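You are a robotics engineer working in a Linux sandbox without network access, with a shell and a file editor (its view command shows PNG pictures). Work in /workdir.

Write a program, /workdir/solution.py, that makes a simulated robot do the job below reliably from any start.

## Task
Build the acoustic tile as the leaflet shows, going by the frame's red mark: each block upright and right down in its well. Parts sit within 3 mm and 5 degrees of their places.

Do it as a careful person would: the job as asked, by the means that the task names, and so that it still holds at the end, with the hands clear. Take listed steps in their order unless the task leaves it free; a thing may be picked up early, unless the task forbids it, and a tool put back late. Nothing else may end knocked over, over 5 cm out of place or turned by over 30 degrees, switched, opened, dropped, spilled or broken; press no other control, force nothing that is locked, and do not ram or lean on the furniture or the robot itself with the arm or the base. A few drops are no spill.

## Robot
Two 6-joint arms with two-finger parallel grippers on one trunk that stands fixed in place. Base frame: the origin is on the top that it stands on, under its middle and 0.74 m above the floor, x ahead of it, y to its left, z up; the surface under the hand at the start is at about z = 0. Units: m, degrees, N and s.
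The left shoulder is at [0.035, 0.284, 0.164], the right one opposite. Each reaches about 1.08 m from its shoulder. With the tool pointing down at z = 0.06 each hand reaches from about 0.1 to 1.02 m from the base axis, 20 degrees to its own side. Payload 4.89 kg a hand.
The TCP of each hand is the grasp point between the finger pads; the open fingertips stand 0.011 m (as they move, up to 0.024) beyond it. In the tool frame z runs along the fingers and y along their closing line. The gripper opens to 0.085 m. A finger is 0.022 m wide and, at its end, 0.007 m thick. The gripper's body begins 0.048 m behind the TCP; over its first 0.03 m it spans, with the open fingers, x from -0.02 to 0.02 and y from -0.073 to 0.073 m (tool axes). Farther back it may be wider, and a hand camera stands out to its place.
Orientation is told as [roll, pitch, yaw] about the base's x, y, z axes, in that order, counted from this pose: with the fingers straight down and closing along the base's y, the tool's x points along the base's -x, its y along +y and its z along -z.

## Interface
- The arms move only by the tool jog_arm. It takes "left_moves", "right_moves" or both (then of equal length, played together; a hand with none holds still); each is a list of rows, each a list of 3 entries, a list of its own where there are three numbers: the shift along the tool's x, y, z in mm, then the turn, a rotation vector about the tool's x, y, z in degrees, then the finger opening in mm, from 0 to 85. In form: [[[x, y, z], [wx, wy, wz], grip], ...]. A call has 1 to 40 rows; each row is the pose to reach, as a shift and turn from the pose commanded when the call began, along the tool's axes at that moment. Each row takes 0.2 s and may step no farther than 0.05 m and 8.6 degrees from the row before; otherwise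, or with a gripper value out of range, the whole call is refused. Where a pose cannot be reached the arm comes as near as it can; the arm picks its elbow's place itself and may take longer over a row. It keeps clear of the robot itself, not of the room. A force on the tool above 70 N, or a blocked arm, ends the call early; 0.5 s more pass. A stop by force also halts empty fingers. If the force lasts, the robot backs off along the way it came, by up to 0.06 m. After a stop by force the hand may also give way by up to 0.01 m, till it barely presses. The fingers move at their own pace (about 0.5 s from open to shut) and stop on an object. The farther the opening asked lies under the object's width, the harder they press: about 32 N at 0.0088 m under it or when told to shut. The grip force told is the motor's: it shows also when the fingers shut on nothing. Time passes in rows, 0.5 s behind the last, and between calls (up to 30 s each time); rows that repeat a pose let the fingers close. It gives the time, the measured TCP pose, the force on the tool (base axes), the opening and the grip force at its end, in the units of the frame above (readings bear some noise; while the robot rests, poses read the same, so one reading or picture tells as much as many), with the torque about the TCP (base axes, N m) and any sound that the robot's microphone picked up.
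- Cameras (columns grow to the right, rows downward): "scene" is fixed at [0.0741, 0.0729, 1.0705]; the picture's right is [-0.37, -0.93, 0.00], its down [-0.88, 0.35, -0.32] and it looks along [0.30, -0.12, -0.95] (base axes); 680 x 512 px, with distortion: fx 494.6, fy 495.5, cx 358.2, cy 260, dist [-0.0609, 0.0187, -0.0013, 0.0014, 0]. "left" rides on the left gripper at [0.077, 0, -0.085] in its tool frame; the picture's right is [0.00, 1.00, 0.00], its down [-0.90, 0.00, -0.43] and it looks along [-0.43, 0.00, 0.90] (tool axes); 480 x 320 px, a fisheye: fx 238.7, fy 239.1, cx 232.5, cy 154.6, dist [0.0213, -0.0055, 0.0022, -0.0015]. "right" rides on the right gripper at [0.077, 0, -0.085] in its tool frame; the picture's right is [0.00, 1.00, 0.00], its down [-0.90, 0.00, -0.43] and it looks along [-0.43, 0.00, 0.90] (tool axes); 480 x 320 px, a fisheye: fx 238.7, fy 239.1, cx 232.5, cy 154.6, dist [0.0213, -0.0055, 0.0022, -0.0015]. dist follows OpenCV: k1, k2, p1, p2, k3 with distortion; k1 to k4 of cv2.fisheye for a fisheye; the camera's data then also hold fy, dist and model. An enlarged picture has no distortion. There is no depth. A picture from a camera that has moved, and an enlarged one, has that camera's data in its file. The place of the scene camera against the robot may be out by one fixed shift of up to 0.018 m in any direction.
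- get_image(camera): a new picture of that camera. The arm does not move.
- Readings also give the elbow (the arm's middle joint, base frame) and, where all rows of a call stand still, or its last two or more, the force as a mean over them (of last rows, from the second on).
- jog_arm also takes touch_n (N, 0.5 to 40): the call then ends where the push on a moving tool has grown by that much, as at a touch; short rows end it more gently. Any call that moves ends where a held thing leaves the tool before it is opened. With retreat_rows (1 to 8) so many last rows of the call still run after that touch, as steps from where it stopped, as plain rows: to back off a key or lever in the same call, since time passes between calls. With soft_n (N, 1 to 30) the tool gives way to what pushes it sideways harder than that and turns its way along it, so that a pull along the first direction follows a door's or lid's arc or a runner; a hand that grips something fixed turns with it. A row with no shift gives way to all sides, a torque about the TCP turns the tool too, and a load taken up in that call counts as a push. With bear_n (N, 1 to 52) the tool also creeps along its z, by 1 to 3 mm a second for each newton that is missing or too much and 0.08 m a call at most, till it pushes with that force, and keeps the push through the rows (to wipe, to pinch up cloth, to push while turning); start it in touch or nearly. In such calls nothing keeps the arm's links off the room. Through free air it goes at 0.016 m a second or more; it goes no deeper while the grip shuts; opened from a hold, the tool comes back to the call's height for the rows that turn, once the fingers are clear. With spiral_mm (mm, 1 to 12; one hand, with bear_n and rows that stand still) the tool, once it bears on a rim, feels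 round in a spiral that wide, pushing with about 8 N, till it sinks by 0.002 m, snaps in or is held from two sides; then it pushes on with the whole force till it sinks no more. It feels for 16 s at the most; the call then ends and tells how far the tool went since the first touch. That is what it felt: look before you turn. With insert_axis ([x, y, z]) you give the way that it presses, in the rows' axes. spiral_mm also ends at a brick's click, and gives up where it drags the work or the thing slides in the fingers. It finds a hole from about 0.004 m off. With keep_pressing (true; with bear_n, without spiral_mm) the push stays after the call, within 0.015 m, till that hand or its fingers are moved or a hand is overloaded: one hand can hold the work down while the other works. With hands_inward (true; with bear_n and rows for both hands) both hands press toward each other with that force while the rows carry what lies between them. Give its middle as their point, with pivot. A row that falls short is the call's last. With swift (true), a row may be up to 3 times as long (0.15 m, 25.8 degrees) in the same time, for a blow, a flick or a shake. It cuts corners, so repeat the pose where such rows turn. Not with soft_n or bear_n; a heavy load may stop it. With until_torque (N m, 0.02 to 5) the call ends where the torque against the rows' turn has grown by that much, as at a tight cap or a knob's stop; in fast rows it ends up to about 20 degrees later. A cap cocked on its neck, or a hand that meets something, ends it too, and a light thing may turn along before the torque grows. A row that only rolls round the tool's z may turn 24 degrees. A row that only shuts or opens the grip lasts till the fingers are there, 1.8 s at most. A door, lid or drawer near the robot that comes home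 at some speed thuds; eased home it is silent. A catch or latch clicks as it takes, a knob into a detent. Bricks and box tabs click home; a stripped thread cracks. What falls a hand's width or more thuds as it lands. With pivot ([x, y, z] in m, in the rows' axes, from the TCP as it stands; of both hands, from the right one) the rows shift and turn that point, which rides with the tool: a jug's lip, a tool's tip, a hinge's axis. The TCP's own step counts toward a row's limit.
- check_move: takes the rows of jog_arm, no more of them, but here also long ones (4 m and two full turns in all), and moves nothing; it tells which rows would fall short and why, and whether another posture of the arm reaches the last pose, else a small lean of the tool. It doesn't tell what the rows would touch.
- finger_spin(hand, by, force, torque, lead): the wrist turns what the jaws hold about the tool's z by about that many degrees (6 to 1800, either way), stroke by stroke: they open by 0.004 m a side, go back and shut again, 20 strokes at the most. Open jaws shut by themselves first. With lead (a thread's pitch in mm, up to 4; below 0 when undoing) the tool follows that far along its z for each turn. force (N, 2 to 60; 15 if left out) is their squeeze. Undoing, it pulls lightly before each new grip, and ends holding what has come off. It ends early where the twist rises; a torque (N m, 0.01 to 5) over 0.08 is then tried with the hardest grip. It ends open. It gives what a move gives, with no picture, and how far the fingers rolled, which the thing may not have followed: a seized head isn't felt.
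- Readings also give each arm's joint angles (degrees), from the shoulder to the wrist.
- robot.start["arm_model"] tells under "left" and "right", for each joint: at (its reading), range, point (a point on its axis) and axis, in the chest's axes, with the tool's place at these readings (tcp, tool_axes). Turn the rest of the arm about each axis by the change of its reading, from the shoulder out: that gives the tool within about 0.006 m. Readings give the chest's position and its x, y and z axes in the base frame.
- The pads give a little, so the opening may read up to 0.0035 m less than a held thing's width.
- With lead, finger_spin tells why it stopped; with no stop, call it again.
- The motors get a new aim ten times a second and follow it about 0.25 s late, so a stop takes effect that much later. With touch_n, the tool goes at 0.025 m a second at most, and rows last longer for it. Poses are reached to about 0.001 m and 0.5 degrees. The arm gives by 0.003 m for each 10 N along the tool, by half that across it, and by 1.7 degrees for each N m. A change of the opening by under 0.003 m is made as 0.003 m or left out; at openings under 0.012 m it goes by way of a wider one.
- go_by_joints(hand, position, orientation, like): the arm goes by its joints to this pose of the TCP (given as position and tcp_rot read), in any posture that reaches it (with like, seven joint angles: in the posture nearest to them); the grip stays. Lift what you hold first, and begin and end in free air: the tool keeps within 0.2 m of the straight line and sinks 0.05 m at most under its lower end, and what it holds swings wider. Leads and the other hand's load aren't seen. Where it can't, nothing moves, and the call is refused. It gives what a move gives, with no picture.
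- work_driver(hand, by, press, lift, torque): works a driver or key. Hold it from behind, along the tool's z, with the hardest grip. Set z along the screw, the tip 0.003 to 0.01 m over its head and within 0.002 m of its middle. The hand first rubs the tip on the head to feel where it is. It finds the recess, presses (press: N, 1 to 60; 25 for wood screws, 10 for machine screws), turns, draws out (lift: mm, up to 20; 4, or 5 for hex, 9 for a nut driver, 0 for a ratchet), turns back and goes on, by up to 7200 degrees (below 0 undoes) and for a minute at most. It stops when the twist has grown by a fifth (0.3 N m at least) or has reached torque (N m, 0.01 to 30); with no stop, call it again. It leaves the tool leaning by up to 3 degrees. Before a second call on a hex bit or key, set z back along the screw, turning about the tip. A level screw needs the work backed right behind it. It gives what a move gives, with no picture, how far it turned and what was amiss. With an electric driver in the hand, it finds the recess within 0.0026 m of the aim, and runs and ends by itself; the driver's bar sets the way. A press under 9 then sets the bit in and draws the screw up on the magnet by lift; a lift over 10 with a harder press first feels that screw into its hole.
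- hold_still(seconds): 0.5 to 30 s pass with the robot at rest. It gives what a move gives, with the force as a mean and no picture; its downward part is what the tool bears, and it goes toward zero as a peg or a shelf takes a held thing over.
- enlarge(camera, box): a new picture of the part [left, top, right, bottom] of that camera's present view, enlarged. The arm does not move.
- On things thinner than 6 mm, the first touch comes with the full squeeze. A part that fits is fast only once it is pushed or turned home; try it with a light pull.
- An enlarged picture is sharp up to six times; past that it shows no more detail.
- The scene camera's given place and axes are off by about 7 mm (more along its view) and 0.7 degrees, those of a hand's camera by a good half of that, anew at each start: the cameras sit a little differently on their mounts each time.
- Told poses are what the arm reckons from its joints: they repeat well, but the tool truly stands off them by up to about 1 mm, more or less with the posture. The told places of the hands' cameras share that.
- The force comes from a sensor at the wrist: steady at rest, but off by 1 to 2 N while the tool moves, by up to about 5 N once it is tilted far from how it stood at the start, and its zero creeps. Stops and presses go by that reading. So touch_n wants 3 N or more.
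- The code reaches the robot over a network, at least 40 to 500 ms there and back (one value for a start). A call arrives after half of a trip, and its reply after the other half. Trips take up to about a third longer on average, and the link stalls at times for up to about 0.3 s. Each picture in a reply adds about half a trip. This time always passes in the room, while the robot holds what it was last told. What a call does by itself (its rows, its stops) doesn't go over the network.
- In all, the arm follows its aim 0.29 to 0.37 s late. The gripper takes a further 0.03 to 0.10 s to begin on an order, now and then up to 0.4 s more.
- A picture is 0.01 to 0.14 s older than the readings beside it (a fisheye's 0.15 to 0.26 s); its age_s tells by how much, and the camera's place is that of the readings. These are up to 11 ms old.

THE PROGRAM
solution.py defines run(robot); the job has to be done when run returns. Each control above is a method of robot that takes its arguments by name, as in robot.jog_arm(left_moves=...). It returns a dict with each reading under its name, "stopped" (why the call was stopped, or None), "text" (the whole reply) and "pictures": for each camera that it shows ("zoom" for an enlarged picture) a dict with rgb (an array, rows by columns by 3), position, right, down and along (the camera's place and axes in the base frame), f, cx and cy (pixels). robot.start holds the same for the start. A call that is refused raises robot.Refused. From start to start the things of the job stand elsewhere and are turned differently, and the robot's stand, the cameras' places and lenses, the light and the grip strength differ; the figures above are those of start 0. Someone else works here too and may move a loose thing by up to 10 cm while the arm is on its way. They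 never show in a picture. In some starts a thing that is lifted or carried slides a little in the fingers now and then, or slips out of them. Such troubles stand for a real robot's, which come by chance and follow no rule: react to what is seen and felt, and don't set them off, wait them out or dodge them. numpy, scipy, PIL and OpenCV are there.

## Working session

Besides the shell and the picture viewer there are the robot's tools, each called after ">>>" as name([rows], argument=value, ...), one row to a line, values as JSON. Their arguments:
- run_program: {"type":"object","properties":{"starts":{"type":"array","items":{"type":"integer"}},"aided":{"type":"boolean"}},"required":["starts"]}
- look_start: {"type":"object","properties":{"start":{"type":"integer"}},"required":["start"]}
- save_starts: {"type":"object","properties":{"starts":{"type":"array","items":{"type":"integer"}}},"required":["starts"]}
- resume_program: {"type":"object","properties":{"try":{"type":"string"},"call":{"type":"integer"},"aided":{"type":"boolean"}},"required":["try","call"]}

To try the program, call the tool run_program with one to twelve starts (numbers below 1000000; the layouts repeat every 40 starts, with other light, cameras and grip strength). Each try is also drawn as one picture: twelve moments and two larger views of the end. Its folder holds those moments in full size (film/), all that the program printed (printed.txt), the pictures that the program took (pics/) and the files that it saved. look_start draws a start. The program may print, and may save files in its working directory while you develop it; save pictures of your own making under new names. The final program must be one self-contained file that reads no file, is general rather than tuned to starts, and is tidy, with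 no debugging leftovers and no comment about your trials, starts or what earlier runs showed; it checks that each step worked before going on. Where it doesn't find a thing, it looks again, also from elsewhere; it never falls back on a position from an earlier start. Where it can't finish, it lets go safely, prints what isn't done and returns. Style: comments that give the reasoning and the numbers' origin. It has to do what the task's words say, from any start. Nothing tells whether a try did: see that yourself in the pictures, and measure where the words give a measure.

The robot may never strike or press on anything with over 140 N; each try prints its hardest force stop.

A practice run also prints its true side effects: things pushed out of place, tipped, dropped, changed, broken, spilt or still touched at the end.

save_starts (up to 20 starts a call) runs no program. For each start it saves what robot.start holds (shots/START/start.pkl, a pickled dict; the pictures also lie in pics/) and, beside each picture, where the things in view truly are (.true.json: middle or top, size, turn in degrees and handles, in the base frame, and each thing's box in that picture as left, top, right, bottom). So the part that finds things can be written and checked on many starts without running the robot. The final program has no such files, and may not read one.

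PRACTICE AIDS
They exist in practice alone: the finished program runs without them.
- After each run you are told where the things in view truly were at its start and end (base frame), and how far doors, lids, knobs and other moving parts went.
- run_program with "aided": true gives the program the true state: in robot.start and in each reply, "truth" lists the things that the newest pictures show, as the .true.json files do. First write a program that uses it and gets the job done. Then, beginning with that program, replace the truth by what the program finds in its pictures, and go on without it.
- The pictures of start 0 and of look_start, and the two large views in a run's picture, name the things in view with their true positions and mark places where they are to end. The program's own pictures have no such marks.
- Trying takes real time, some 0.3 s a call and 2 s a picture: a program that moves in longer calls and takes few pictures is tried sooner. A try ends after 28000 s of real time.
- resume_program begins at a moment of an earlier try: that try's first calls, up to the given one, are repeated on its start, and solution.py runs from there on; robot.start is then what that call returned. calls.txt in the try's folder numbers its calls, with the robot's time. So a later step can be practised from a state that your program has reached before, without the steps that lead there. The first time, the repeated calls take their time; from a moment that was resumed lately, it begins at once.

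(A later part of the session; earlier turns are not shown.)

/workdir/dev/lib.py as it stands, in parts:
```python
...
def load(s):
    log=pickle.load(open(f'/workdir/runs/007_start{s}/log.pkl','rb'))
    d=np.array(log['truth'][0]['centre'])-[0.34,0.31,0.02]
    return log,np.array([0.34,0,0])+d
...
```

>>> run_program(starts=[201,202,203,204,205,206,207,208,209,210,211,212])

```text
start 201: the program ran to its end; ended at 593 s after 346 calls; force stops 0; side effects: none; picture: runs/018_start201/film.png
truly, at the start (base frame, m): cream block middle [0.34, 0.36, 0.02], turned -85.0 degrees; cream block middle [0.263, 0.44, 0.02], turned -90.0 degrees; cream block middle [0.34, -0.18, 0.02], turned -84.0 degrees; cream block middle [0.263, -0.34, 0.02], turned -95.0 degrees; orange block middle [0.34, 0.44, 0.03], turned -89.0 degrees; orange block middle [0.263, 0.28, 0.03], turned -92.0 degrees; orange block middle [0.34, -0.34, 0.03], turned -86.0 degrees; orange block middle [0.263, -0.18, 0.03], turned -94.0 degrees; blue block middle [0.417, 0.36, 0.04], turned -86.0 degrees; blue block middle [0.34, 0.28, 0.04], turned -89.0 degrees; blue block middle [0.417, -0.18, 0.04], turned -85.0 degrees; blue block middle [0.34, -0.26, 0.04], turned -90.0 degrees; brown block middle [0.431, 0.445, 0.05], turned 75.0 degrees; brown block middle [0.417, 0.28, 0.05], turned -87.0 degrees; brown block middle [0.417, -0.26, 0.05], turned -84.0 degrees; brown block middle [0.417, -0.34, 0.05], turned -92.0 degrees
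truly, at the end (base frame, m): cream block middle [0.317, 0.116, 0.031], turned -90.0 degrees; cream block middle [0.362, 0.072, 0.031], turned -90.0 degrees; cream block middle [0.406, 0.028, 0.031], turned -90.0 degrees; cream block middle [0.273, -0.017, 0.031], turned -90.0 degrees; orange block middle [0.406, 0.116, 0.041], turned -90.0 degrees; orange block middle [0.273, 0.071, 0.041], turned -90.0 degrees; orange block middle [0.317, 0.028, 0.041], turned -91.0 degrees; orange block middle [0.362, -0.017, 0.041], turned -90.0 degrees; blue block middle [0.318, 0.071, 0.051], turned -90.0 degrees; blue block middle [0.362, 0.116, 0.051], turned -90.0 degrees; blue block middle [0.273, 0.027, 0.051], turned -90.0 degrees; blue block middle [0.406, -0.017, 0.051], turned -91.0 degrees; brown block middle [0.273, 0.116, 0.061], turned 90.0 degrees; brown block middle [0.407, 0.071, 0.061], turned -90.0 degrees; brown block middle [0.317, -0.017, 0.061], turned -90.0 degrees; brown block middle [0.362, 0.027, 0.061], turned -90.0 degrees
The tile is built: all 16 blocks were seen upright and right down in their wells.

start 202: the program ran to its end; ended at 658 s after 376 calls; force stops 0; side effects: none; picture: runs/018_start202/film.png
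truly, at the start (base frame, m): cream block middle [0.34, 0.31, 0.02], turned -85.0 degrees; cream block middle [0.263, 0.39, 0.02], turned -90.0 degrees; cream block middle [0.34, -0.23, 0.02], turned -84.0 degrees; cream block middle [0.263, -0.39, 0.02], turned -95.0 degrees; orange block middle [0.34, 0.39, 0.03], turned -89.0 degrees; orange block middle [0.263, 0.23, 0.03], turned -92.0 degrees; orange block middle [0.34, -0.39, 0.03], turned -86.0 degrees; orange block middle [0.263, -0.23, 0.03], turned -94.0 degrees; blue block middle [0.417, 0.31, 0.04], turned -86.0 degrees; blue block middle [0.34, 0.23, 0.04], turned -89.0 degrees; blue block middle [0.417, -0.23, 0.04], turned -85.0 degrees; blue block middle [0.34, -0.31, 0.04], turned -90.0 degrees; brown block middle [0.417, 0.39, 0.05], turned -91.0 degrees; brown block middle [0.417, 0.23, 0.05], turned -87.0 degrees; brown block middle [0.417, -0.31, 0.05], turned -84.0 degrees; brown block middle [0.417, -0.39, 0.05], turned -92.0 degrees
truly, at the end (base frame, m): cream block middle [0.318, 0.067, 0.031], turned -89.0 degrees; cream block middle [0.363, 0.023, 0.031], turned -89.0 degrees; cream block middle [0.407, -0.022, 0.031], turned -91.0 degrees; cream block middle [0.273, -0.066, 0.031], turned -92.0 degrees; orange block middle [0.274, 0.022, 0.041], turned -90.0 degrees; orange block middle [0.407, 0.067, 0.041], turned -90.0 degrees; orange block middle [0.317, -0.022, 0.041], turned -90.0 degrees; orange block middle [0.362, -0.066, 0.041], turned -90.0 degrees; blue block middle [0.318, 0.023, 0.051], turned -89.0 degrees; blue block middle [0.363, 0.067, 0.051], turned -90.0 degrees; blue block middle [0.273, -0.021, 0.051], turned -90.0 degrees; blue block middle [0.406,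 -0.066, 0.051], turned -90.0 degrees; brown block middle [0.274, 0.067, 0.061], turned -90.0 degrees; brown block middle [0.407, 0.022, 0.061], turned -90.0 degrees; brown block middle [0.318, -0.066, 0.061], turned -91.0 degrees; brown block middle [0.362, -0.022, 0.061], turned -90.0 degrees
The tile is built: all 16 blocks were seen upright and right down in their wells.

start 203: the program ran to its end; ended at 560 s after 340 calls; force stops 0; side effects: none; picture: runs/018_start203/film.png
truly, at the start (base frame, m): cream block middle [0.34, 0.31, 0.02], turned -85.0 degrees; cream block middle [0.263, 0.39, 0.02], turned -90.0 degrees; cream block middle [0.34, -0.23, 0.02], turned -84.0 degrees; cream block middle [0.263, -0.39, 0.02], turned -95.0 degrees; orange block middle [0.34, 0.39, 0.03], turned -89.0 degrees; orange block middle [0.263, 0.23, 0.03], turned -92.0 degrees; orange block middle [0.34, -0.39, 0.03], turned -86.0 degrees; orange block middle [0.263, -0.23, 0.03], turned -94.0 degrees; blue block middle [0.417, 0.31, 0.04], turned -86.0 degrees; blue block middle [0.34, 0.23, 0.04], turned -89.0 degrees; blue block middle [0.417, -0.23, 0.04], turned -85.0 degrees; blue block middle [0.34, -0.31, 0.04], turned -90.0 degrees; brown block middle [0.417, 0.39, 0.05], turned -91.0 degrees; brown block middle [0.417, 0.23, 0.05], turned -87.0 degrees; brown block middle [0.417, -0.31, 0.05], turned -84.0 degrees; brown block middle [0.417, -0.39, 0.05], turned -92.0 degrees
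truly, at the end (base frame, m): cream block middle [0.318, 0.067, 0.031], turned -89.0 degrees; cream block middle [0.362, 0.022, 0.031], turned -90.0 degrees; cream block middle [0.406, -0.023, 0.031], turned -91.0 degrees; cream block middle [0.273, -0.067, 0.031], turned -91.0 degrees; orange block middle [0.407, 0.066, 0.041], turned -90.0 degrees; orange block middle [0.273, 0.022, 0.041], turned -91.0 degrees; orange block middle [0.318, -0.022, 0.041], turned -90.0 degrees; orange block middle [0.362, -0.067, 0.041], turned -90.0 degrees; blue block middle [0.318, 0.022, 0.051], turned -90.0 degrees; blue block middle [0.363, 0.066, 0.051], turned -90.0 degrees; blue block middle [0.273, -0.022, 0.051], turned -91.0 degrees; blue block middle [0.407, -0.067, 0.051], turned -90.0 degrees; brown block middle [0.274, 0.067, 0.061], turned -91.0 degrees; brown block middle [0.407, 0.021, 0.061], turned -90.0 degrees; brown block middle [0.318, -0.067, 0.061], turned -91.0 degrees; brown block middle [0.362, -0.022, 0.061], turned -91.0 degrees
The tile is built: all 16 blocks were seen upright and right down in their wells.

start 204: the program ran to its end; ended at 548 s after 340 calls; force stops 0; side effects: none; picture: runs/018_start204/film.png
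truly, at the start (base frame, m): cream block middle [0.34, 0.26, 0.02], turned -85.0 degrees; cream block middle [0.263, 0.34, 0.02], turned -90.0 degrees; cream block middle [0.34, -0.28, 0.02], turned -84.0 degrees; cream block middle [0.263, -0.44, 0.02], turned -95.0 degrees; orange block middle [0.34, 0.34, 0.03], turned -89.0 degrees; orange block middle [0.263, 0.18, 0.03], turned -92.0 degrees; orange block middle [0.34, -0.44, 0.03], turned -86.0 degrees; orange block middle [0.263, -0.28, 0.03], turned -94.0 degrees; blue block middle [0.417, 0.26, 0.04], turned -86.0 degrees; blue block middle [0.34, 0.18, 0.04], turned -89.0 degrees; blue block middle [0.417, -0.28, 0.04], turned -85.0 degrees; blue block middle [0.34, -0.36, 0.04], turned -90.0 degrees; brown block middle [0.417, 0.34, 0.05], turned -91.0 degrees; brown block middle [0.417, 0.18, 0.05], turned -87.0 degrees; brown block middle [0.417, -0.36, 0.05], turned -84.0 degrees; brown block middle [0.417, -0.44, 0.05], turned -92.0 degrees
truly, at the end (base frame, m): cream block middle [0.318, 0.017, 0.031], turned -90.0 degrees; cream block middle [0.362, -0.028, 0.031], turned -89.0 degrees; cream block middle [0.407, -0.072, 0.031], turned -90.0 degrees; cream block middle [0.273, -0.117, 0.031], turned -91.0 degrees; orange block middle [0.406, 0.016, 0.041], turned -90.0 degrees; orange block middle [0.273, -0.028, 0.041], turned -90.0 degrees; orange block middle [0.318, -0.073, 0.041], turned -90.0 degrees; orange block middle [0.362, -0.116, 0.041], turned -90.0 degrees; blue block middle [0.318, -0.028, 0.051], turned -89.0 degrees; blue block middle [0.362, 0.017, 0.051], turned -90.0 degrees; blue block middle [0.274, -0.072, 0.051], turned -90.0 degrees; blue block middle [0.406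, -0.116, 0.051], turned -90.0 degrees; brown block middle [0.273, 0.017, 0.061], turned -90.0 degrees; brown block middle [0.406, -0.028, 0.061], turned -89.0 degrees; brown block middle [0.318, -0.117, 0.061], turned -90.0 degrees; brown block middle [0.362, -0.072, 0.061], turned -90.0 degrees
The tile is built: all 16 blocks were seen upright and right down in their wells.

start 205: the program ran to its end; ended at 624 s after 354 calls; force stops 0; side effects: none; picture: runs/018_start205/film.png
truly, at the start (base frame, m): cream block middle [0.34, 0.26, 0.02], turned -85.0 degrees; cream block middle [0.263, 0.34, 0.02], turned -90.0 degrees; cream block middle [0.34, -0.28, 0.02], turned -84.0 degrees; cream block middle [0.263, -0.44, 0.02], turned -95.0 degrees; orange block middle [0.34, 0.34, 0.03], turned -89.0 degrees; orange block middle [0.263, 0.18, 0.03], turned -92.0 degrees; orange block middle [0.34, -0.44, 0.03], turned -86.0 degrees; orange block middle [0.263, -0.28, 0.03], turned -94.0 degrees; blue block middle [0.417, 0.26, 0.04], turned -86.0 degrees; blue block middle [0.34, 0.18, 0.04], turned -89.0 degrees; blue block middle [0.417, -0.28, 0.04], turned -85.0 degrees; blue block middle [0.34, -0.36, 0.04], turned -90.0 degrees; brown block middle [0.417, 0.34, 0.05], turned -91.0 degrees; brown block middle [0.417, 0.18, 0.05], turned -87.0 degrees; brown block middle [0.417, -0.36, 0.05], turned -84.0 degrees; brown block middle [0.417, -0.44, 0.05], turned -92.0 degrees
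truly, at the end (base frame, m): cream block middle [0.318, 0.016, 0.031], turned -90.0 degrees; cream block middle [0.362, -0.028, 0.031], turned -89.0 degrees; cream block middle [0.407, -0.073, 0.031], turned -90.0 degrees; cream block middle [0.273, -0.117, 0.031], turned -90.0 degrees; orange block middle [0.407, 0.016, 0.041], turned -89.0 degrees; orange block middle [0.273, -0.028, 0.041], turned -89.0 degrees; orange block middle [0.318, -0.073, 0.041], turned -91.0 degrees; orange block middle [0.362, -0.117, 0.041], turned -90.0 degrees; blue block middle [0.317, -0.028, 0.051], turned -89.0 degrees; blue block middle [0.362, 0.016, 0.051], turned -90.0 degrees; blue block middle [0.273, -0.073, 0.051], turned -90.0 degrees; blue block middle [0.406, -0.117, 0.051], turned -90.0 degrees; brown block middle [0.273, 0.016, 0.061], turned -90.0 degrees; brown block middle [0.407, -0.028, 0.061], turned -90.0 degrees; brown block middle [0.318, -0.118, 0.061], turned -90.0 degrees; brown block middle [0.362, -0.073, 0.061], turned -90.0 degrees
The tile is built: all 16 blocks were seen upright and right down in their wells.

start 206: the program ran to its end; ended at 614 s after 376 calls; force stops 0; side effects: none; picture: runs/018_start206/film.png
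truly, at the start (base frame, m): cream block middle [0.34, 0.31, 0.02], turned -85.0 degrees; cream block middle [0.263, 0.39, 0.02], turned -90.0 degrees; cream block middle [0.34, -0.23, 0.02], turned -84.0 degrees; cream block middle [0.263, -0.39, 0.02], turned -95.0 degrees; orange block middle [0.34, 0.39, 0.03], turned -89.0 degrees; orange block middle [0.263, 0.23, 0.03], turned -92.0 degrees; orange block middle [0.34, -0.39, 0.03], turned -86.0 degrees; orange block middle [0.263, -0.23, 0.03], turned -94.0 degrees; blue block middle [0.417, 0.31, 0.04], turned -86.0 degrees; blue block middle [0.34, 0.23, 0.04], turned -89.0 degrees; blue block middle [0.417, -0.23, 0.04], turned -85.0 degrees; blue block middle [0.34, -0.31, 0.04], turned -90.0 degrees; brown block middle [0.417, 0.39, 0.05], turned -91.0 degrees; brown block middle [0.417, 0.23, 0.05], turned -87.0 degrees; brown block middle [0.417, -0.31, 0.05], turned -84.0 degrees; brown block middle [0.417, -0.39, 0.05], turned -92.0 degrees
truly, at the end (base frame, m): cream block middle [0.318, 0.067, 0.031], turned -89.0 degrees; cream block middle [0.362, 0.022, 0.031], turned -89.0 degrees; cream block middle [0.407, -0.023, 0.031], turned -90.0 degrees; cream block middle [0.273, -0.067, 0.031], turned -91.0 degrees; orange block middle [0.407, 0.066, 0.041], turned -90.0 degrees; orange block middle [0.273, 0.023, 0.041], turned -90.0 degrees; orange block middle [0.318, -0.023, 0.041], turned -90.0 degrees; orange block middle [0.363, -0.067, 0.041], turned -90.0 degrees; blue block middle [0.318, 0.022, 0.051], turned -90.0 degrees; blue block middle [0.363, 0.066, 0.051], turned -90.0 degrees; blue block middle [0.273, -0.023, 0.051], turned -90.0 degrees; blue block middle [0.407,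 -0.067, 0.051], turned -90.0 degrees; brown block middle [0.274, 0.066, 0.061], turned -90.0 degrees; brown block middle [0.407, 0.022, 0.061], turned -90.0 degrees; brown block middle [0.318, -0.067, 0.061], turned -90.0 degrees; brown block middle [0.362, -0.022, 0.061], turned -90.0 degrees
The tile is built: all 16 blocks were seen upright and right down in their wells.

start 207: the program ran to its end; ended at 583 s after 339 calls; force stops 0; side effects: none; picture: runs/018_start207/film.png
truly, at the start (base frame, m): cream block middle [0.34, 0.41, 0.02], turned -85.0 degrees; cream block middle [0.263, 0.49, 0.02], turned -90.0 degrees; cream block middle [0.34, -0.13, 0.02], turned -84.0 degrees; cream block middle [0.263, -0.29, 0.02], turned -95.0 degrees; orange block middle [0.34, 0.49, 0.03], turned -89.0 degrees; orange block middle [0.263, 0.33, 0.03], turned -91.0 degrees; orange block middle [0.34, -0.29, 0.03], turned -86.0 degrees; orange block middle [0.263, -0.13, 0.03], turned -94.0 degrees; blue block middle [0.417, 0.41, 0.04], turned -86.0 degrees; blue block middle [0.34, 0.33, 0.04], turned -89.0 degrees; blue block middle [0.417, -0.13, 0.04], turned -85.0 degrees; blue block middle [0.34, -0.21, 0.04], turned -90.0 degrees; brown block middle [0.417, 0.49, 0.05], turned -91.0 degrees; brown block middle [0.417, 0.33, 0.05], turned -87.0 degrees; brown block middle [0.417, -0.21, 0.05], turned -84.0 degrees; brown block middle [0.417, -0.29, 0.05], turned -92.0 degrees
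truly, at the end (base frame, m): cream block middle [0.318, 0.166, 0.031], turned -90.0 degrees; cream block middle [0.363, 0.122, 0.031], turned -90.0 degrees; cream block middle [0.407, 0.078, 0.031], turned -90.0 degrees; cream block middle [0.273, 0.033, 0.031], turned -90.0 degrees; orange block middle [0.407, 0.166, 0.041], turned -90.0 degrees; orange block middle [0.273, 0.122, 0.041], turned -91.0 degrees; orange block middle [0.318, 0.078, 0.041], turned -90.0 degrees; orange block middle [0.362, 0.034, 0.041], turned -90.0 degrees; blue block middle [0.318, 0.122, 0.051], turned -90.0 degrees; blue block middle [0.362, 0.167, 0.051], turned -90.0 degrees; blue block middle [0.273, 0.078, 0.051], turned -90.0 degrees; blue block middle [0.407, 0.034, 0.051], turned -90.0 degrees; brown block middle [0.273, 0.167, 0.061], turned -90.0 degrees; brown block middle [0.407, 0.122, 0.061], turned -90.0 degrees; brown block middle [0.318, 0.033, 0.061], turned -90.0 degrees; brown block middle [0.362, 0.078, 0.061], turned -90.0 degrees
The tile is built: all 16 blocks were seen upright and right down in their wells.

start 208: the program ran to its end; ended at 544 s after 342 calls; force stops 0; side effects: none; picture: runs/018_start208/film.png
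truly, at the start (base frame, m): cream block middle [0.34, 0.31, 0.02], turned -85.0 degrees; cream block middle [0.263, 0.39, 0.02], turned -90.0 degrees; cream block middle [0.34, -0.23, 0.02], turned -84.0 degrees; cream block middle [0.263, -0.39, 0.02], turned -95.0 degrees; orange block middle [0.34, 0.39, 0.03], turned -89.0 degrees; orange block middle [0.263, 0.23, 0.03], turned -92.0 degrees; orange block middle [0.34, -0.39, 0.03], turned -86.0 degrees; orange block middle [0.263, -0.23, 0.03], turned -94.0 degrees; blue block middle [0.417, 0.31, 0.04], turned -86.0 degrees; blue block middle [0.34, 0.23, 0.04], turned -89.0 degrees; blue block middle [0.417, -0.23, 0.04], turned -85.0 degrees; blue block middle [0.34, -0.31, 0.04], turned -90.0 degrees; brown block middle [0.417, 0.39, 0.05], turned -91.0 degrees; brown block middle [0.417, 0.23, 0.05], turned -87.0 degrees; brown block middle [0.417, -0.31, 0.05], turned -84.0 degrees; brown block middle [0.417, -0.39, 0.05], turned -92.0 degrees
truly, at the end (base frame, m): cream block middle [0.318, 0.067, 0.031], turned -90.0 degrees; cream block middle [0.363, 0.022, 0.031], turned -90.0 degrees; cream block middle [0.407, -0.023, 0.031], turned -90.0 degrees; cream block middle [0.274, -0.067, 0.031], turned -91.0 degrees; orange block middle [0.407, 0.066, 0.041], turned -90.0 degrees; orange block middle [0.273, 0.022, 0.041], turned -90.0 degrees; orange block middle [0.318, -0.023, 0.041], turned -90.0 degrees; orange block middle [0.363, -0.068, 0.041], turned -90.0 degrees; blue block middle [0.317, 0.021, 0.051], turned -90.0 degrees; blue block middle [0.362, 0.066, 0.051], turned -90.0 degrees; blue block middle [0.274, -0.023, 0.051], turned -90.0 degrees; blue block middle [0.407,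 -0.068, 0.051], turned -90.0 degrees; brown block middle [0.274, 0.067, 0.061], turned -90.0 degrees; brown block middle [0.407, 0.022, 0.061], turned -90.0 degrees; brown block middle [0.318, -0.067, 0.061], turned -90.0 degrees; brown block middle [0.363, -0.023, 0.061], turned -90.0 degrees
The tile is built: all 16 blocks were seen upright and right down in their wells.

start 209: the program ran to its end; ended at 559 s after 343 calls; force stops 0; side effects: none; picture: runs/018_start209/film.png
truly, at the start (base frame, m): cream block middle [0.34, 0.31, 0.02], turned -85.0 degrees; cream block middle [0.263, 0.39, 0.02], turned -90.0 degrees; cream block middle [0.34, -0.23, 0.02], turned -84.0 degrees; cream block middle [0.263, -0.39, 0.02], turned -95.0 degrees; orange block middle [0.34, 0.39, 0.03], turned -89.0 degrees; orange block middle [0.263, 0.23, 0.03], turned -92.0 degrees; orange block middle [0.34, -0.39, 0.03], turned -86.0 degrees; orange block middle [0.263, -0.23, 0.03], turned -94.0 degrees; blue block middle [0.417, 0.31, 0.04], turned -86.0 degrees; blue block middle [0.34, 0.23, 0.04], turned -89.0 degrees; blue block middle [0.417, -0.23, 0.04], turned -85.0 degrees; blue block middle [0.34, -0.31, 0.04], turned -90.0 degrees; brown block middle [0.417, 0.39, 0.05], turned -91.0 degrees; brown block middle [0.417, 0.23, 0.05], turned -87.0 degrees; brown block middle [0.417, -0.31, 0.05], turned -84.0 degrees; brown block middle [0.417, -0.39, 0.05], turned -92.0 degrees
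truly, at the end (base frame, m): cream block middle [0.317, 0.067, 0.031], turned -89.0 degrees; cream block middle [0.363, 0.022, 0.031], turned -90.0 degrees; cream block middle [0.406, -0.023, 0.031], turned -89.0 degrees; cream block middle [0.273, -0.067, 0.031], turned -91.0 degrees; orange block middle [0.407, 0.066, 0.041], turned -90.0 degrees; orange block middle [0.273, 0.022, 0.041], turned -90.0 degrees; orange block middle [0.318, -0.022, 0.041], turned -90.0 degrees; orange block middle [0.362, -0.067, 0.041], turned -89.0 degrees; blue block middle [0.317, 0.022, 0.051], turned -90.0 degrees; blue block middle [0.362, 0.067, 0.051], turned -90.0 degrees; blue block middle [0.274, -0.022, 0.051], turned -90.0 degrees; blue block middle [0.406, -0.067, 0.051], turned -90.0 degrees; brown block middle [0.273, 0.066, 0.061], turned -89.0 degrees; brown block middle [0.406, 0.022, 0.061], turned -90.0 degrees; brown block middle [0.317, -0.066, 0.061], turned -90.0 degrees; brown block middle [0.362, -0.023, 0.061], turned -90.0 degrees
The tile is built: all 16 blocks were seen upright and right down in their wells.

start 210: the program ran to its end; ended at 586 s after 351 calls; force stops 0; side effects: none; picture: runs/018_start210/film.png
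truly, at the start (base frame, m): cream block middle [0.34, 0.31, 0.02], turned -85.0 degrees; cream block middle [0.263, 0.39, 0.02], turned -90.0 degrees; cream block middle [0.34, -0.23, 0.02], turned -84.0 degrees; cream block middle [0.263, -0.39, 0.02], turned -95.0 degrees; orange block middle [0.34, 0.39, 0.03], turned -89.0 degrees; orange block middle [0.263, 0.23, 0.03], turned -91.0 degrees; orange block middle [0.34, -0.39, 0.03], turned -86.0 degrees; orange block middle [0.263, -0.23, 0.03], turned -94.0 degrees; blue block middle [0.417, 0.31, 0.04], turned -86.0 degrees; blue block middle [0.34, 0.23, 0.04], turned -89.0 degrees; blue block middle [0.417, -0.23, 0.04], turned -85.0 degrees; blue block middle [0.34, -0.31, 0.04], turned -90.0 degrees; brown block middle [0.435, 0.408, 0.05], turned -156.0 degrees; brown block middle [0.417, 0.23, 0.05], turned -87.0 degrees; brown block middle [0.417, -0.31, 0.05], turned -84.0 degrees; brown block middle [0.417, -0.39, 0.05], turned -92.0 degrees
truly, at the end (base frame, m): cream block middle [0.318, 0.067, 0.031], turned -90.0 degrees; cream block middle [0.362, 0.023, 0.031], turned -90.0 degrees; cream block middle [0.407, -0.022, 0.031], turned -91.0 degrees; cream block middle [0.274, -0.067, 0.031], turned -90.0 degrees; orange block middle [0.406, 0.067, 0.041], turned -90.0 degrees; orange block middle [0.273, 0.022, 0.041], turned -89.0 degrees; orange block middle [0.318, -0.022, 0.041], turned -90.0 degrees; orange block middle [0.362, -0.067, 0.041], turned -90.0 degrees; blue block middle [0.318, 0.023, 0.051], turned -90.0 degrees; blue block middle [0.362, 0.067, 0.051], turned -90.0 degrees; blue block middle [0.273, -0.023, 0.051], turned -90.0 degrees; blue block middle [0.406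, -0.066, 0.051], turned -90.0 degrees; brown block middle [0.273, 0.067, 0.061], turned -180.0 degrees; brown block middle [0.407, 0.022, 0.061], turned -90.0 degrees; brown block middle [0.318, -0.067, 0.061], turned -90.0 degrees; brown block middle [0.363, -0.023, 0.061], turned -90.0 degrees
The tile is built: all 16 blocks were seen upright and right down in their wells.

start 211: the program ran to its end; ended at 588 s after 338 calls; force stops 0; side effects: none; picture: runs/018_start211/film.png
truly, at the start (base frame, m): cream block middle [0.34, 0.26, 0.02], turned -85.0 degrees; cream block middle [0.263, 0.34, 0.02], turned -90.0 degrees; cream block middle [0.34, -0.28, 0.02], turned -84.0 degrees; cream block middle [0.263, -0.44, 0.02], turned -95.0 degrees; orange block middle [0.34, 0.34, 0.03], turned -89.0 degrees; orange block middle [0.263, 0.18, 0.03], turned -91.0 degrees; orange block middle [0.34, -0.44, 0.03], turned -86.0 degrees; orange block middle [0.263, -0.28, 0.03], turned -94.0 degrees; blue block middle [0.417, 0.26, 0.04], turned -86.0 degrees; blue block middle [0.34, 0.18, 0.04], turned -89.0 degrees; blue block middle [0.417, -0.28, 0.04], turned -85.0 degrees; blue block middle [0.34, -0.36, 0.04], turned -90.0 degrees; brown block middle [0.417, 0.34, 0.05], turned -91.0 degrees; brown block middle [0.417, 0.18, 0.05], turned -87.0 degrees; brown block middle [0.417, -0.36, 0.05], turned -84.0 degrees; brown block middle [0.417, -0.44, 0.05], turned -92.0 degrees
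truly, at the end (base frame, m): cream block middle [0.317, 0.017, 0.031], turned -89.0 degrees; cream block middle [0.362, -0.028, 0.031], turned -90.0 degrees; cream block middle [0.407, -0.073, 0.031], turned -90.0 degrees; cream block middle [0.273, -0.116, 0.031], turned -90.0 degrees; orange block middle [0.406, 0.016, 0.041], turned -90.0 degrees; orange block middle [0.273, -0.028, 0.041], turned -90.0 degrees; orange block middle [0.318, -0.072, 0.041], turned -90.0 degrees; orange block middle [0.362, -0.117, 0.041], turned -90.0 degrees; blue block middle [0.318, -0.028, 0.051], turned -90.0 degrees; blue block middle [0.362, 0.017, 0.051], turned -90.0 degrees; blue block middle [0.273, -0.073, 0.051], turned -91.0 degrees; blue block middle [0.406, -0.117, 0.051], turned -90.0 degrees; brown block middle [0.273, 0.017, 0.061], turned -89.0 degrees; brown block middle [0.407, -0.028, 0.061], turned -90.0 degrees; brown block middle [0.317, -0.116, 0.061], turned -90.0 degrees; brown block middle [0.362, -0.073, 0.061], turned -90.0 degrees
The tile is built: all 16 blocks were seen upright and right down in their wells.

start 212: the program ran to its end; ended at 666 s after 353 calls; force stops 0; side effects: none; picture: runs/018_start212/film.png
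truly, at the start (base frame, m): cream block middle [0.34, 0.31, 0.02], turned -85.0 degrees; cream block middle [0.263, 0.39, 0.02], turned -90.0 degrees; cream block middle [0.34, -0.23, 0.02], turned -84.0 degrees; cream block middle [0.263, -0.39, 0.02], turned -95.0 degrees; orange block middle [0.34, 0.39, 0.03], turned -89.0 degrees; orange block middle [0.263, 0.23, 0.03], turned -92.0 degrees; orange block middle [0.34, -0.39, 0.03], turned -86.0 degrees; orange block middle [0.263, -0.23, 0.03], turned -94.0 degrees; blue block middle [0.417, 0.31, 0.04], turned -86.0 degrees; blue block middle [0.34, 0.23, 0.04], turned -89.0 degrees; blue block middle [0.417, -0.23, 0.04], turned -85.0 degrees; blue block middle [0.34, -0.31, 0.04], turned -90.0 degrees; brown block middle [0.417, 0.39, 0.05], turned -91.0 degrees; brown block middle [0.417, 0.23, 0.05], turned -87.0 degrees; brown block middle [0.417, -0.31, 0.05], turned -84.0 degrees; brown block middle [0.417, -0.39, 0.05], turned -92.0 degrees
truly, at the end (base frame, m): cream block middle [0.318, 0.066, 0.031], turned -90.0 degrees; cream block middle [0.363, 0.022, 0.031], turned -90.0 degrees; cream block middle [0.407, -0.022, 0.031], turned -90.0 degrees; cream block middle [0.274, -0.067, 0.031], turned -91.0 degrees; orange block middle [0.408, 0.066, 0.041], turned -90.0 degrees; orange block middle [0.274, 0.022, 0.041], turned -89.0 degrees; orange block middle [0.318, -0.023, 0.041], turned -90.0 degrees; orange block middle [0.363, -0.067, 0.041], turned -90.0 degrees; blue block middle [0.318, 0.022, 0.051], turned -90.0 degrees; blue block middle [0.363, 0.066, 0.051], turned -91.0 degrees; blue block middle [0.274, -0.022, 0.051], turned -90.0 degrees; blue block middle [0.407,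 -0.067, 0.051], turned -91.0 degrees; brown block middle [0.274, 0.067, 0.061], turned -90.0 degrees; brown block middle [0.407, 0.022, 0.061], turned -90.0 degrees; brown block middle [0.318, -0.067, 0.061], turned -90.0 degrees; brown block middle [0.362, -0.023, 0.061], turned -90.0 degrees
The tile is built: all 16 blocks were seen upright and right down in their wells.
```

```bash
cd /workdir && ls runs/018_start202 runs/018_start202/pics | head -20; sed -n 60,64p runs/018_start202/calls.txt; f=$(ls runs/018_start202/pics/*.json | sed -n 20p); echo $f; cat $f | head -c 900
```

```text
runs/018_start202:
calls.txt
film
film.png
pics
printed.txt
solution.py

runs/018_start202/pics:
000_left.json
000_left.png
000_right.json
000_right.png
000_scene.json
000_scene.png
007_zoom.json
007_zoom.png
011_zoom.json
011_zoom.png
015_zoom.json
60 111.6 s jog_arm
61 111.8 s enlarge
62 113.6 s jog_arm
63 115.0 s jog_arm
64 115.2 s check_move
runs/018_start202/pics/082_zoom.json
{"position": [0.243, 0.0646, 0.1757], "right": [0.0007, 1.0, 0.0046], "down": [0.9018, -0.0027, 0.4322], "along": [0.4322, 0.0038, -0.9017], "f": 303.3, "cx": 239.8, "cy": 255.2, "age_s": 0.227}
```

View /workdir/runs/018_start202/film.png

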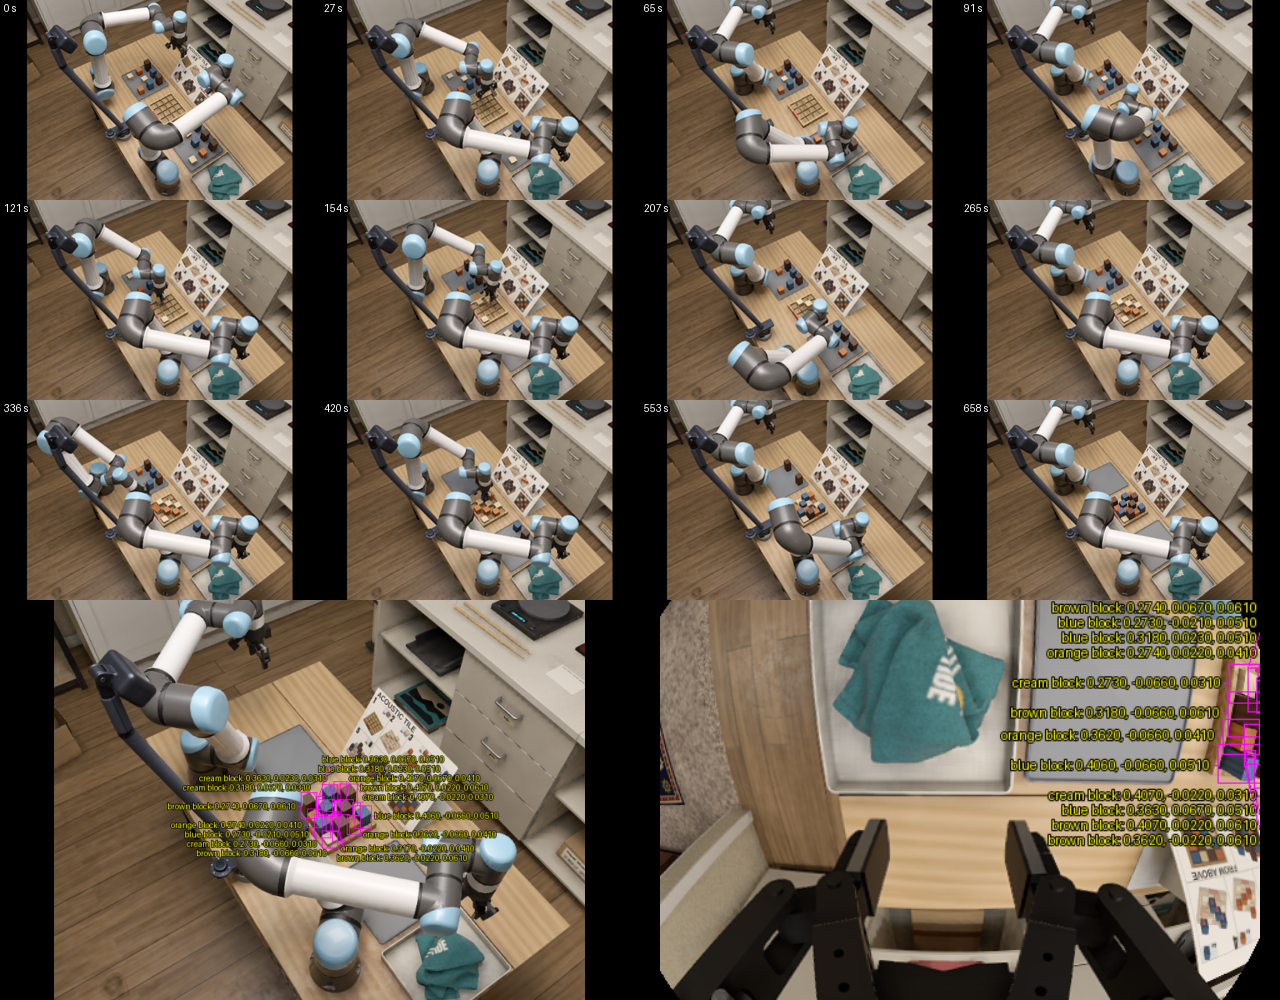

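```bash
cd /workdir && cat > dev/t32.py <<'E'
import glob,json,sys,os,collections
for d in sorted(glob.glob(f'/workdir/runs/{sys.argv[1]}*')):
    seq=[]
    for f in sorted(glob.glob(d+'/pics/*_zoom.json')):
        j=json.load(open(f));seq.append((int(os.path.basename(f)[:3]),round(j['f']),j['position'],j['cx'],j['cy']))
    near=collections.Counter(s[1] for s in seq).most_common(1)[0][0]
    first=[i for i,s in enumerate(seq) if s[1]==near][0]
    out=[];k=0
    for i,s in enumerate(seq[first:],first):
        if s[1]==near: k+=1
        else:
            out.append(f"[{k} near] #{s[0]} f{s[1]} {[round(v,2) for v in s[2]]}" if k else f"#{s[0]}");k=0
    print(os.path.basename(d),'survey pics',first,'|',' '.join(out))
E
python3 dev/t32.py 018
```

```text
018_start201 survey pics 10 | [21 near] #159 f213 [0.26, -0.34, 0.29] [44 near] #379 f346 [0.32, 0.05, 0.31] #382 #385 #388
018_start202 survey pics 10 | [26 near] #195 f213 [0.2, 0.02, 0.3] #198 [2 near] #209 f213 [0.19, 0.04, 0.3] #213 [40 near] #411 f346 [0.32, 0.0, 0.31] #414 #418 #421
018_start203 survey pics 10 | [64 near] #373 f346 [0.32, -0.0, 0.31] #377 #380 #383
018_start204 survey pics 10 | [64 near] #374 f346 [0.32, -0.05, 0.3] #378 #381 #384
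018_start205 survey pics 10 | [65 near] #389 f346 [0.32, -0.05, 0.3] #392 #395 #398
018_start206 survey pics 10 | [39 near] #249 f213 [0.26, 0.23, 0.3] [32 near] #412 f346 [0.32, -0.0, 0.31] #415 #418 #421
018_start207 survey pics 10 | [64 near] #372 f346 [0.32, 0.1, 0.31] #376 #379 #382
018_start208 survey pics 10 | [64 near] #374 f346 [0.32, 0.0, 0.31] #377 #380 #384
018_start209 survey pics 10 | [6 near] #79 f213 [0.26, 0.31, 0.29] [60 near] #376 f346 [0.33, -0.0, 0.3] #379 #382 #385
018_start210 survey pics 10 | [39 near] #246 f213 [0.34, 0.31, 0.29] [28 near] #385 f346 [0.32, -0.0, 0.31] #388 #391 #394
018_start211 survey pics 10 | [64 near] #372 f346 [0.32, -0.05, 0.31] #375 #378 #381
018_start212 survey pics 10 | [25 near] #186 f213 [0.26, 0.23, 0.29] [40 near] #390 f346 [0.32, -0.0, 0.3] #393 #396 #400
```

```bash
cd /workdir && cat > dev/t33.py <<'E'
import glob,os,sys,numpy as np,cv2
from PIL import Image
rows=[]
for run,n in eval(sys.argv[1]):
    fs=sorted(glob.glob(f'/workdir/runs/{run}/pics/*_zoom.png'));ns=[int(os.path.basename(f)[:3]) for f in fs];i=ns.index(n);r=[]
    for k in range(i-3,i+2):
        im=np.ascontiguousarray(np.array(Image.open(fs[k]).convert('RGB').resize((260,260))));cv2.putText(im,f'{run[-3:]} #{ns[k]}',(3,16),0,0.55,(255,0,0),2);r.append(im)
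    rows.append(np.hstack(r))
Image.fromarray(np.vstack(rows)).save('/tmp/a.png')
E
python3 dev/t33.py "[('018_start201',159),('018_start202',195),('018_start202',209),('018_start206',249),('018_start209',79),('018_start210',246),('018_start212',186)]"; for a in "201 150 160" "202 186 210" "206 238 250" "209 68 80" "210 236 247" "212 176 187"; do set -- $a; echo $1: $(sed -n "$2,$3p" runs/018_start$1/calls.txt | awk '{printf "%s:%s:%s ",$1,$2,substr($4,1,3)}'); done
```

```text
201: 150:264.5:jog 151:264.7:enl 152:270.6:jog 153:270.8:che 154:275.0:jog 155:275.2:enl 156:276.5:jog 157:281.1:jog 158:281.3:enl 159:283.1:jog 160:284.5:jog
202: 186:340.6:jog 187:340.8:enl 188:342.5:jog 189:343.9:jog 190:344.2:che 191:348.4:jog 192:348.5:enl 193:349.7:jog 194:352.3:jog 195:354.1:jog 196:356.6:jog 197:358.6:jog 198:360.5:jog 199:360.6:enl 200:361.1:che 201:366.4:jog 202:366.6:enl 203:367.9:jog 204:372.6:jog 205:372.8:enl 206:374.5:jog 207:375.9:jog 208:376.1:che 209:380.3:jog 210:380.5:enl
206: 238:391.3:jog 239:392.6:jog 240:392.8:che 241:396.6:jog 242:396.7:enl 243:397.8:jog 244:402.0:jog 245:403.0:jog 246:404.0:jog 247:406.6:jog 248:408.2:jog 249:409.8:jog 250:409.9:enl
209: 68:116.2:jog 69:121.1:jog 70:121.2:enl 71:122.8:jog 72:124.2:jog 73:124.3:che 74:128.2:jog 75:128.3:enl 76:129.4:jog 77:131.2:jog 78:132.1:jog 79:133.1:jog 80:135.7:jog
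210: 236:401.1:jog 237:401.2:enl 238:402.9:jog 239:404.3:jog 240:404.5:che 241:408.1:jog 242:408.2:enl 243:409.4:jog 244:412.6:jog 245:413.6:jog 246:416.2:jog 247:417.8:jog
212: 176:338.2:jog 177:343.2:jog 178:343.5:enl 179:345.5:jog 180:347.1:jog 181:347.5:che 182:351.1:jog 183:351.4:enl 184:352.9:jog 185:356.5:jog 186:358.5:jog 187:360.9:jog
```

View /tmp/a.png

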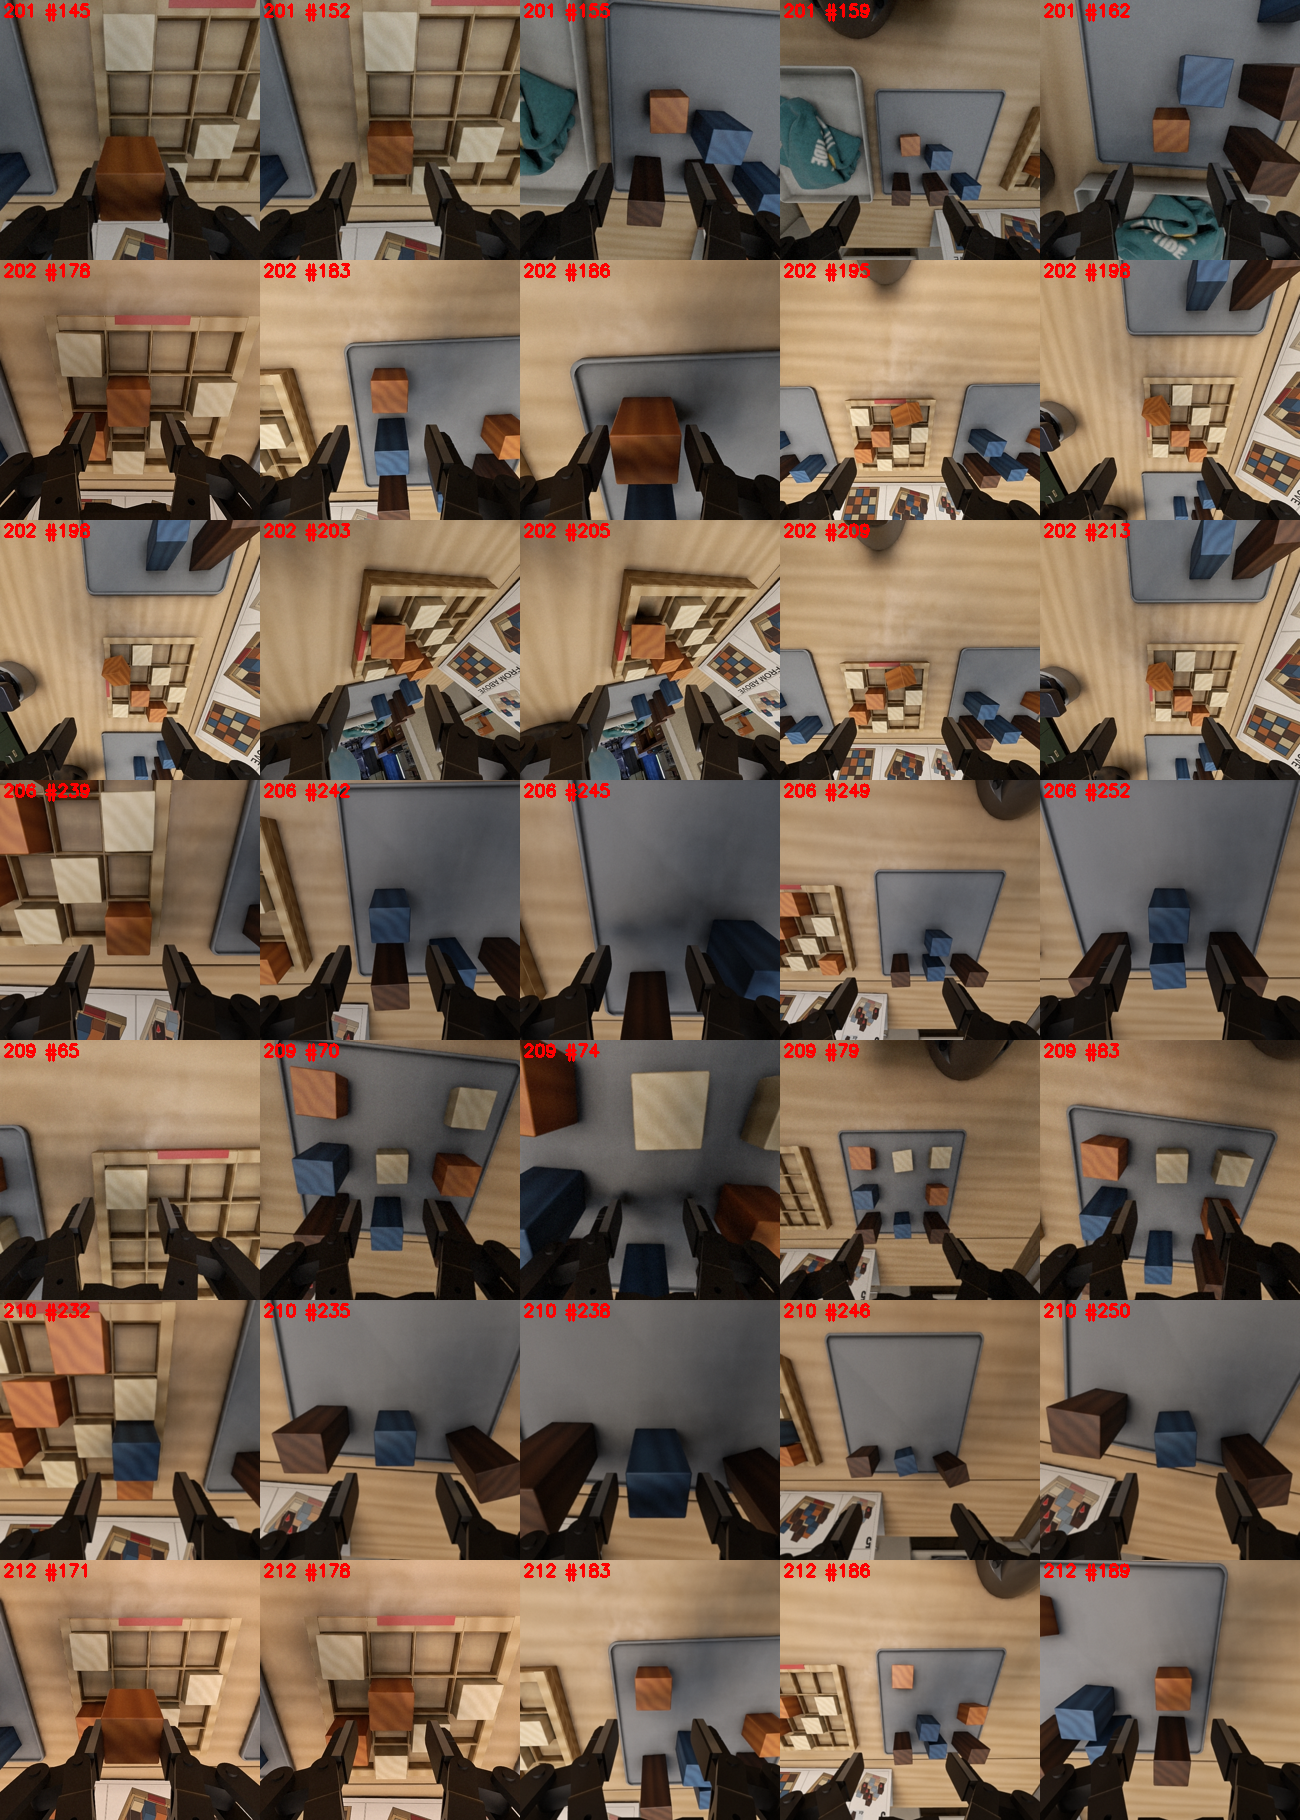

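```bash
cd /workdir && python3 - <<'E'
import glob,json,os
out={}
for d in glob.glob('shots/*'):
    n=int(os.path.basename(d))
    for f in glob.glob(d+'/pics/*scene*.true.json')+glob.glob(d+'/*scene*.true.json'):
        t=json.load(open(f));t=t if isinstance(t,list) else t.get('things',t)
        c=[x.get('centre') or x.get('middle') for x in t if 'block' in x['name']]
        if c: out[n%40]=(round(min(p[0] for p in c),3),round((min(p[1] for p in c)+max(p[1] for p in c))/2,2))
print(sorted(out.items()))
E
```

```text
[(0, (0.263, 0.0)), (1, (0.263, 0.05)), (2, (0.263, 0.0)), (3, (0.263, 0.0)), (4, (0.263, -0.05)), (5, (0.263, -0.05)), (6, (0.263, 0.0)), (7, (0.263, 0.1)), (8, (0.263, 0.0)), (9, (0.263, 0.0)), (10, (0.263, 0.01)), (11, (0.263, -0.05)), (12, (0.263, 0.0)), (13, (0.263, 0.0)), (14, (0.263, -0.05)), (15, (0.263, 0.0)), (16, (0.263, 0.01)), (17, (0.263, 0.0)), (18, (0.263, 0.05)), (19, (0.213, -0.05)), (20, (0.263, -0.05)), (21, (0.263, 0.0)), (22, (0.263, 0.0)), (23, (0.263, 0.0)), (24, (0.263, 0.01)), (25, (0.213, -0.05)), (26, (0.263, -0.05)), (27, (0.263, 0.05)), (28, (0.263, 0.05)), (29, (0.263, 0.0)), (30, (0.263, 0.0)), (31, (0.263, 0.0)), (32, (0.263, 0.01)), (33, (0.263, -0.05)), (34, (0.213, -0.05)), (35, (0.263, 0.0)), (36, (0.263, 0.0)), (37, (0.263, 0.05)), (38, (0.263, 0.1)), (39, (0.263, 0.0))]
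```

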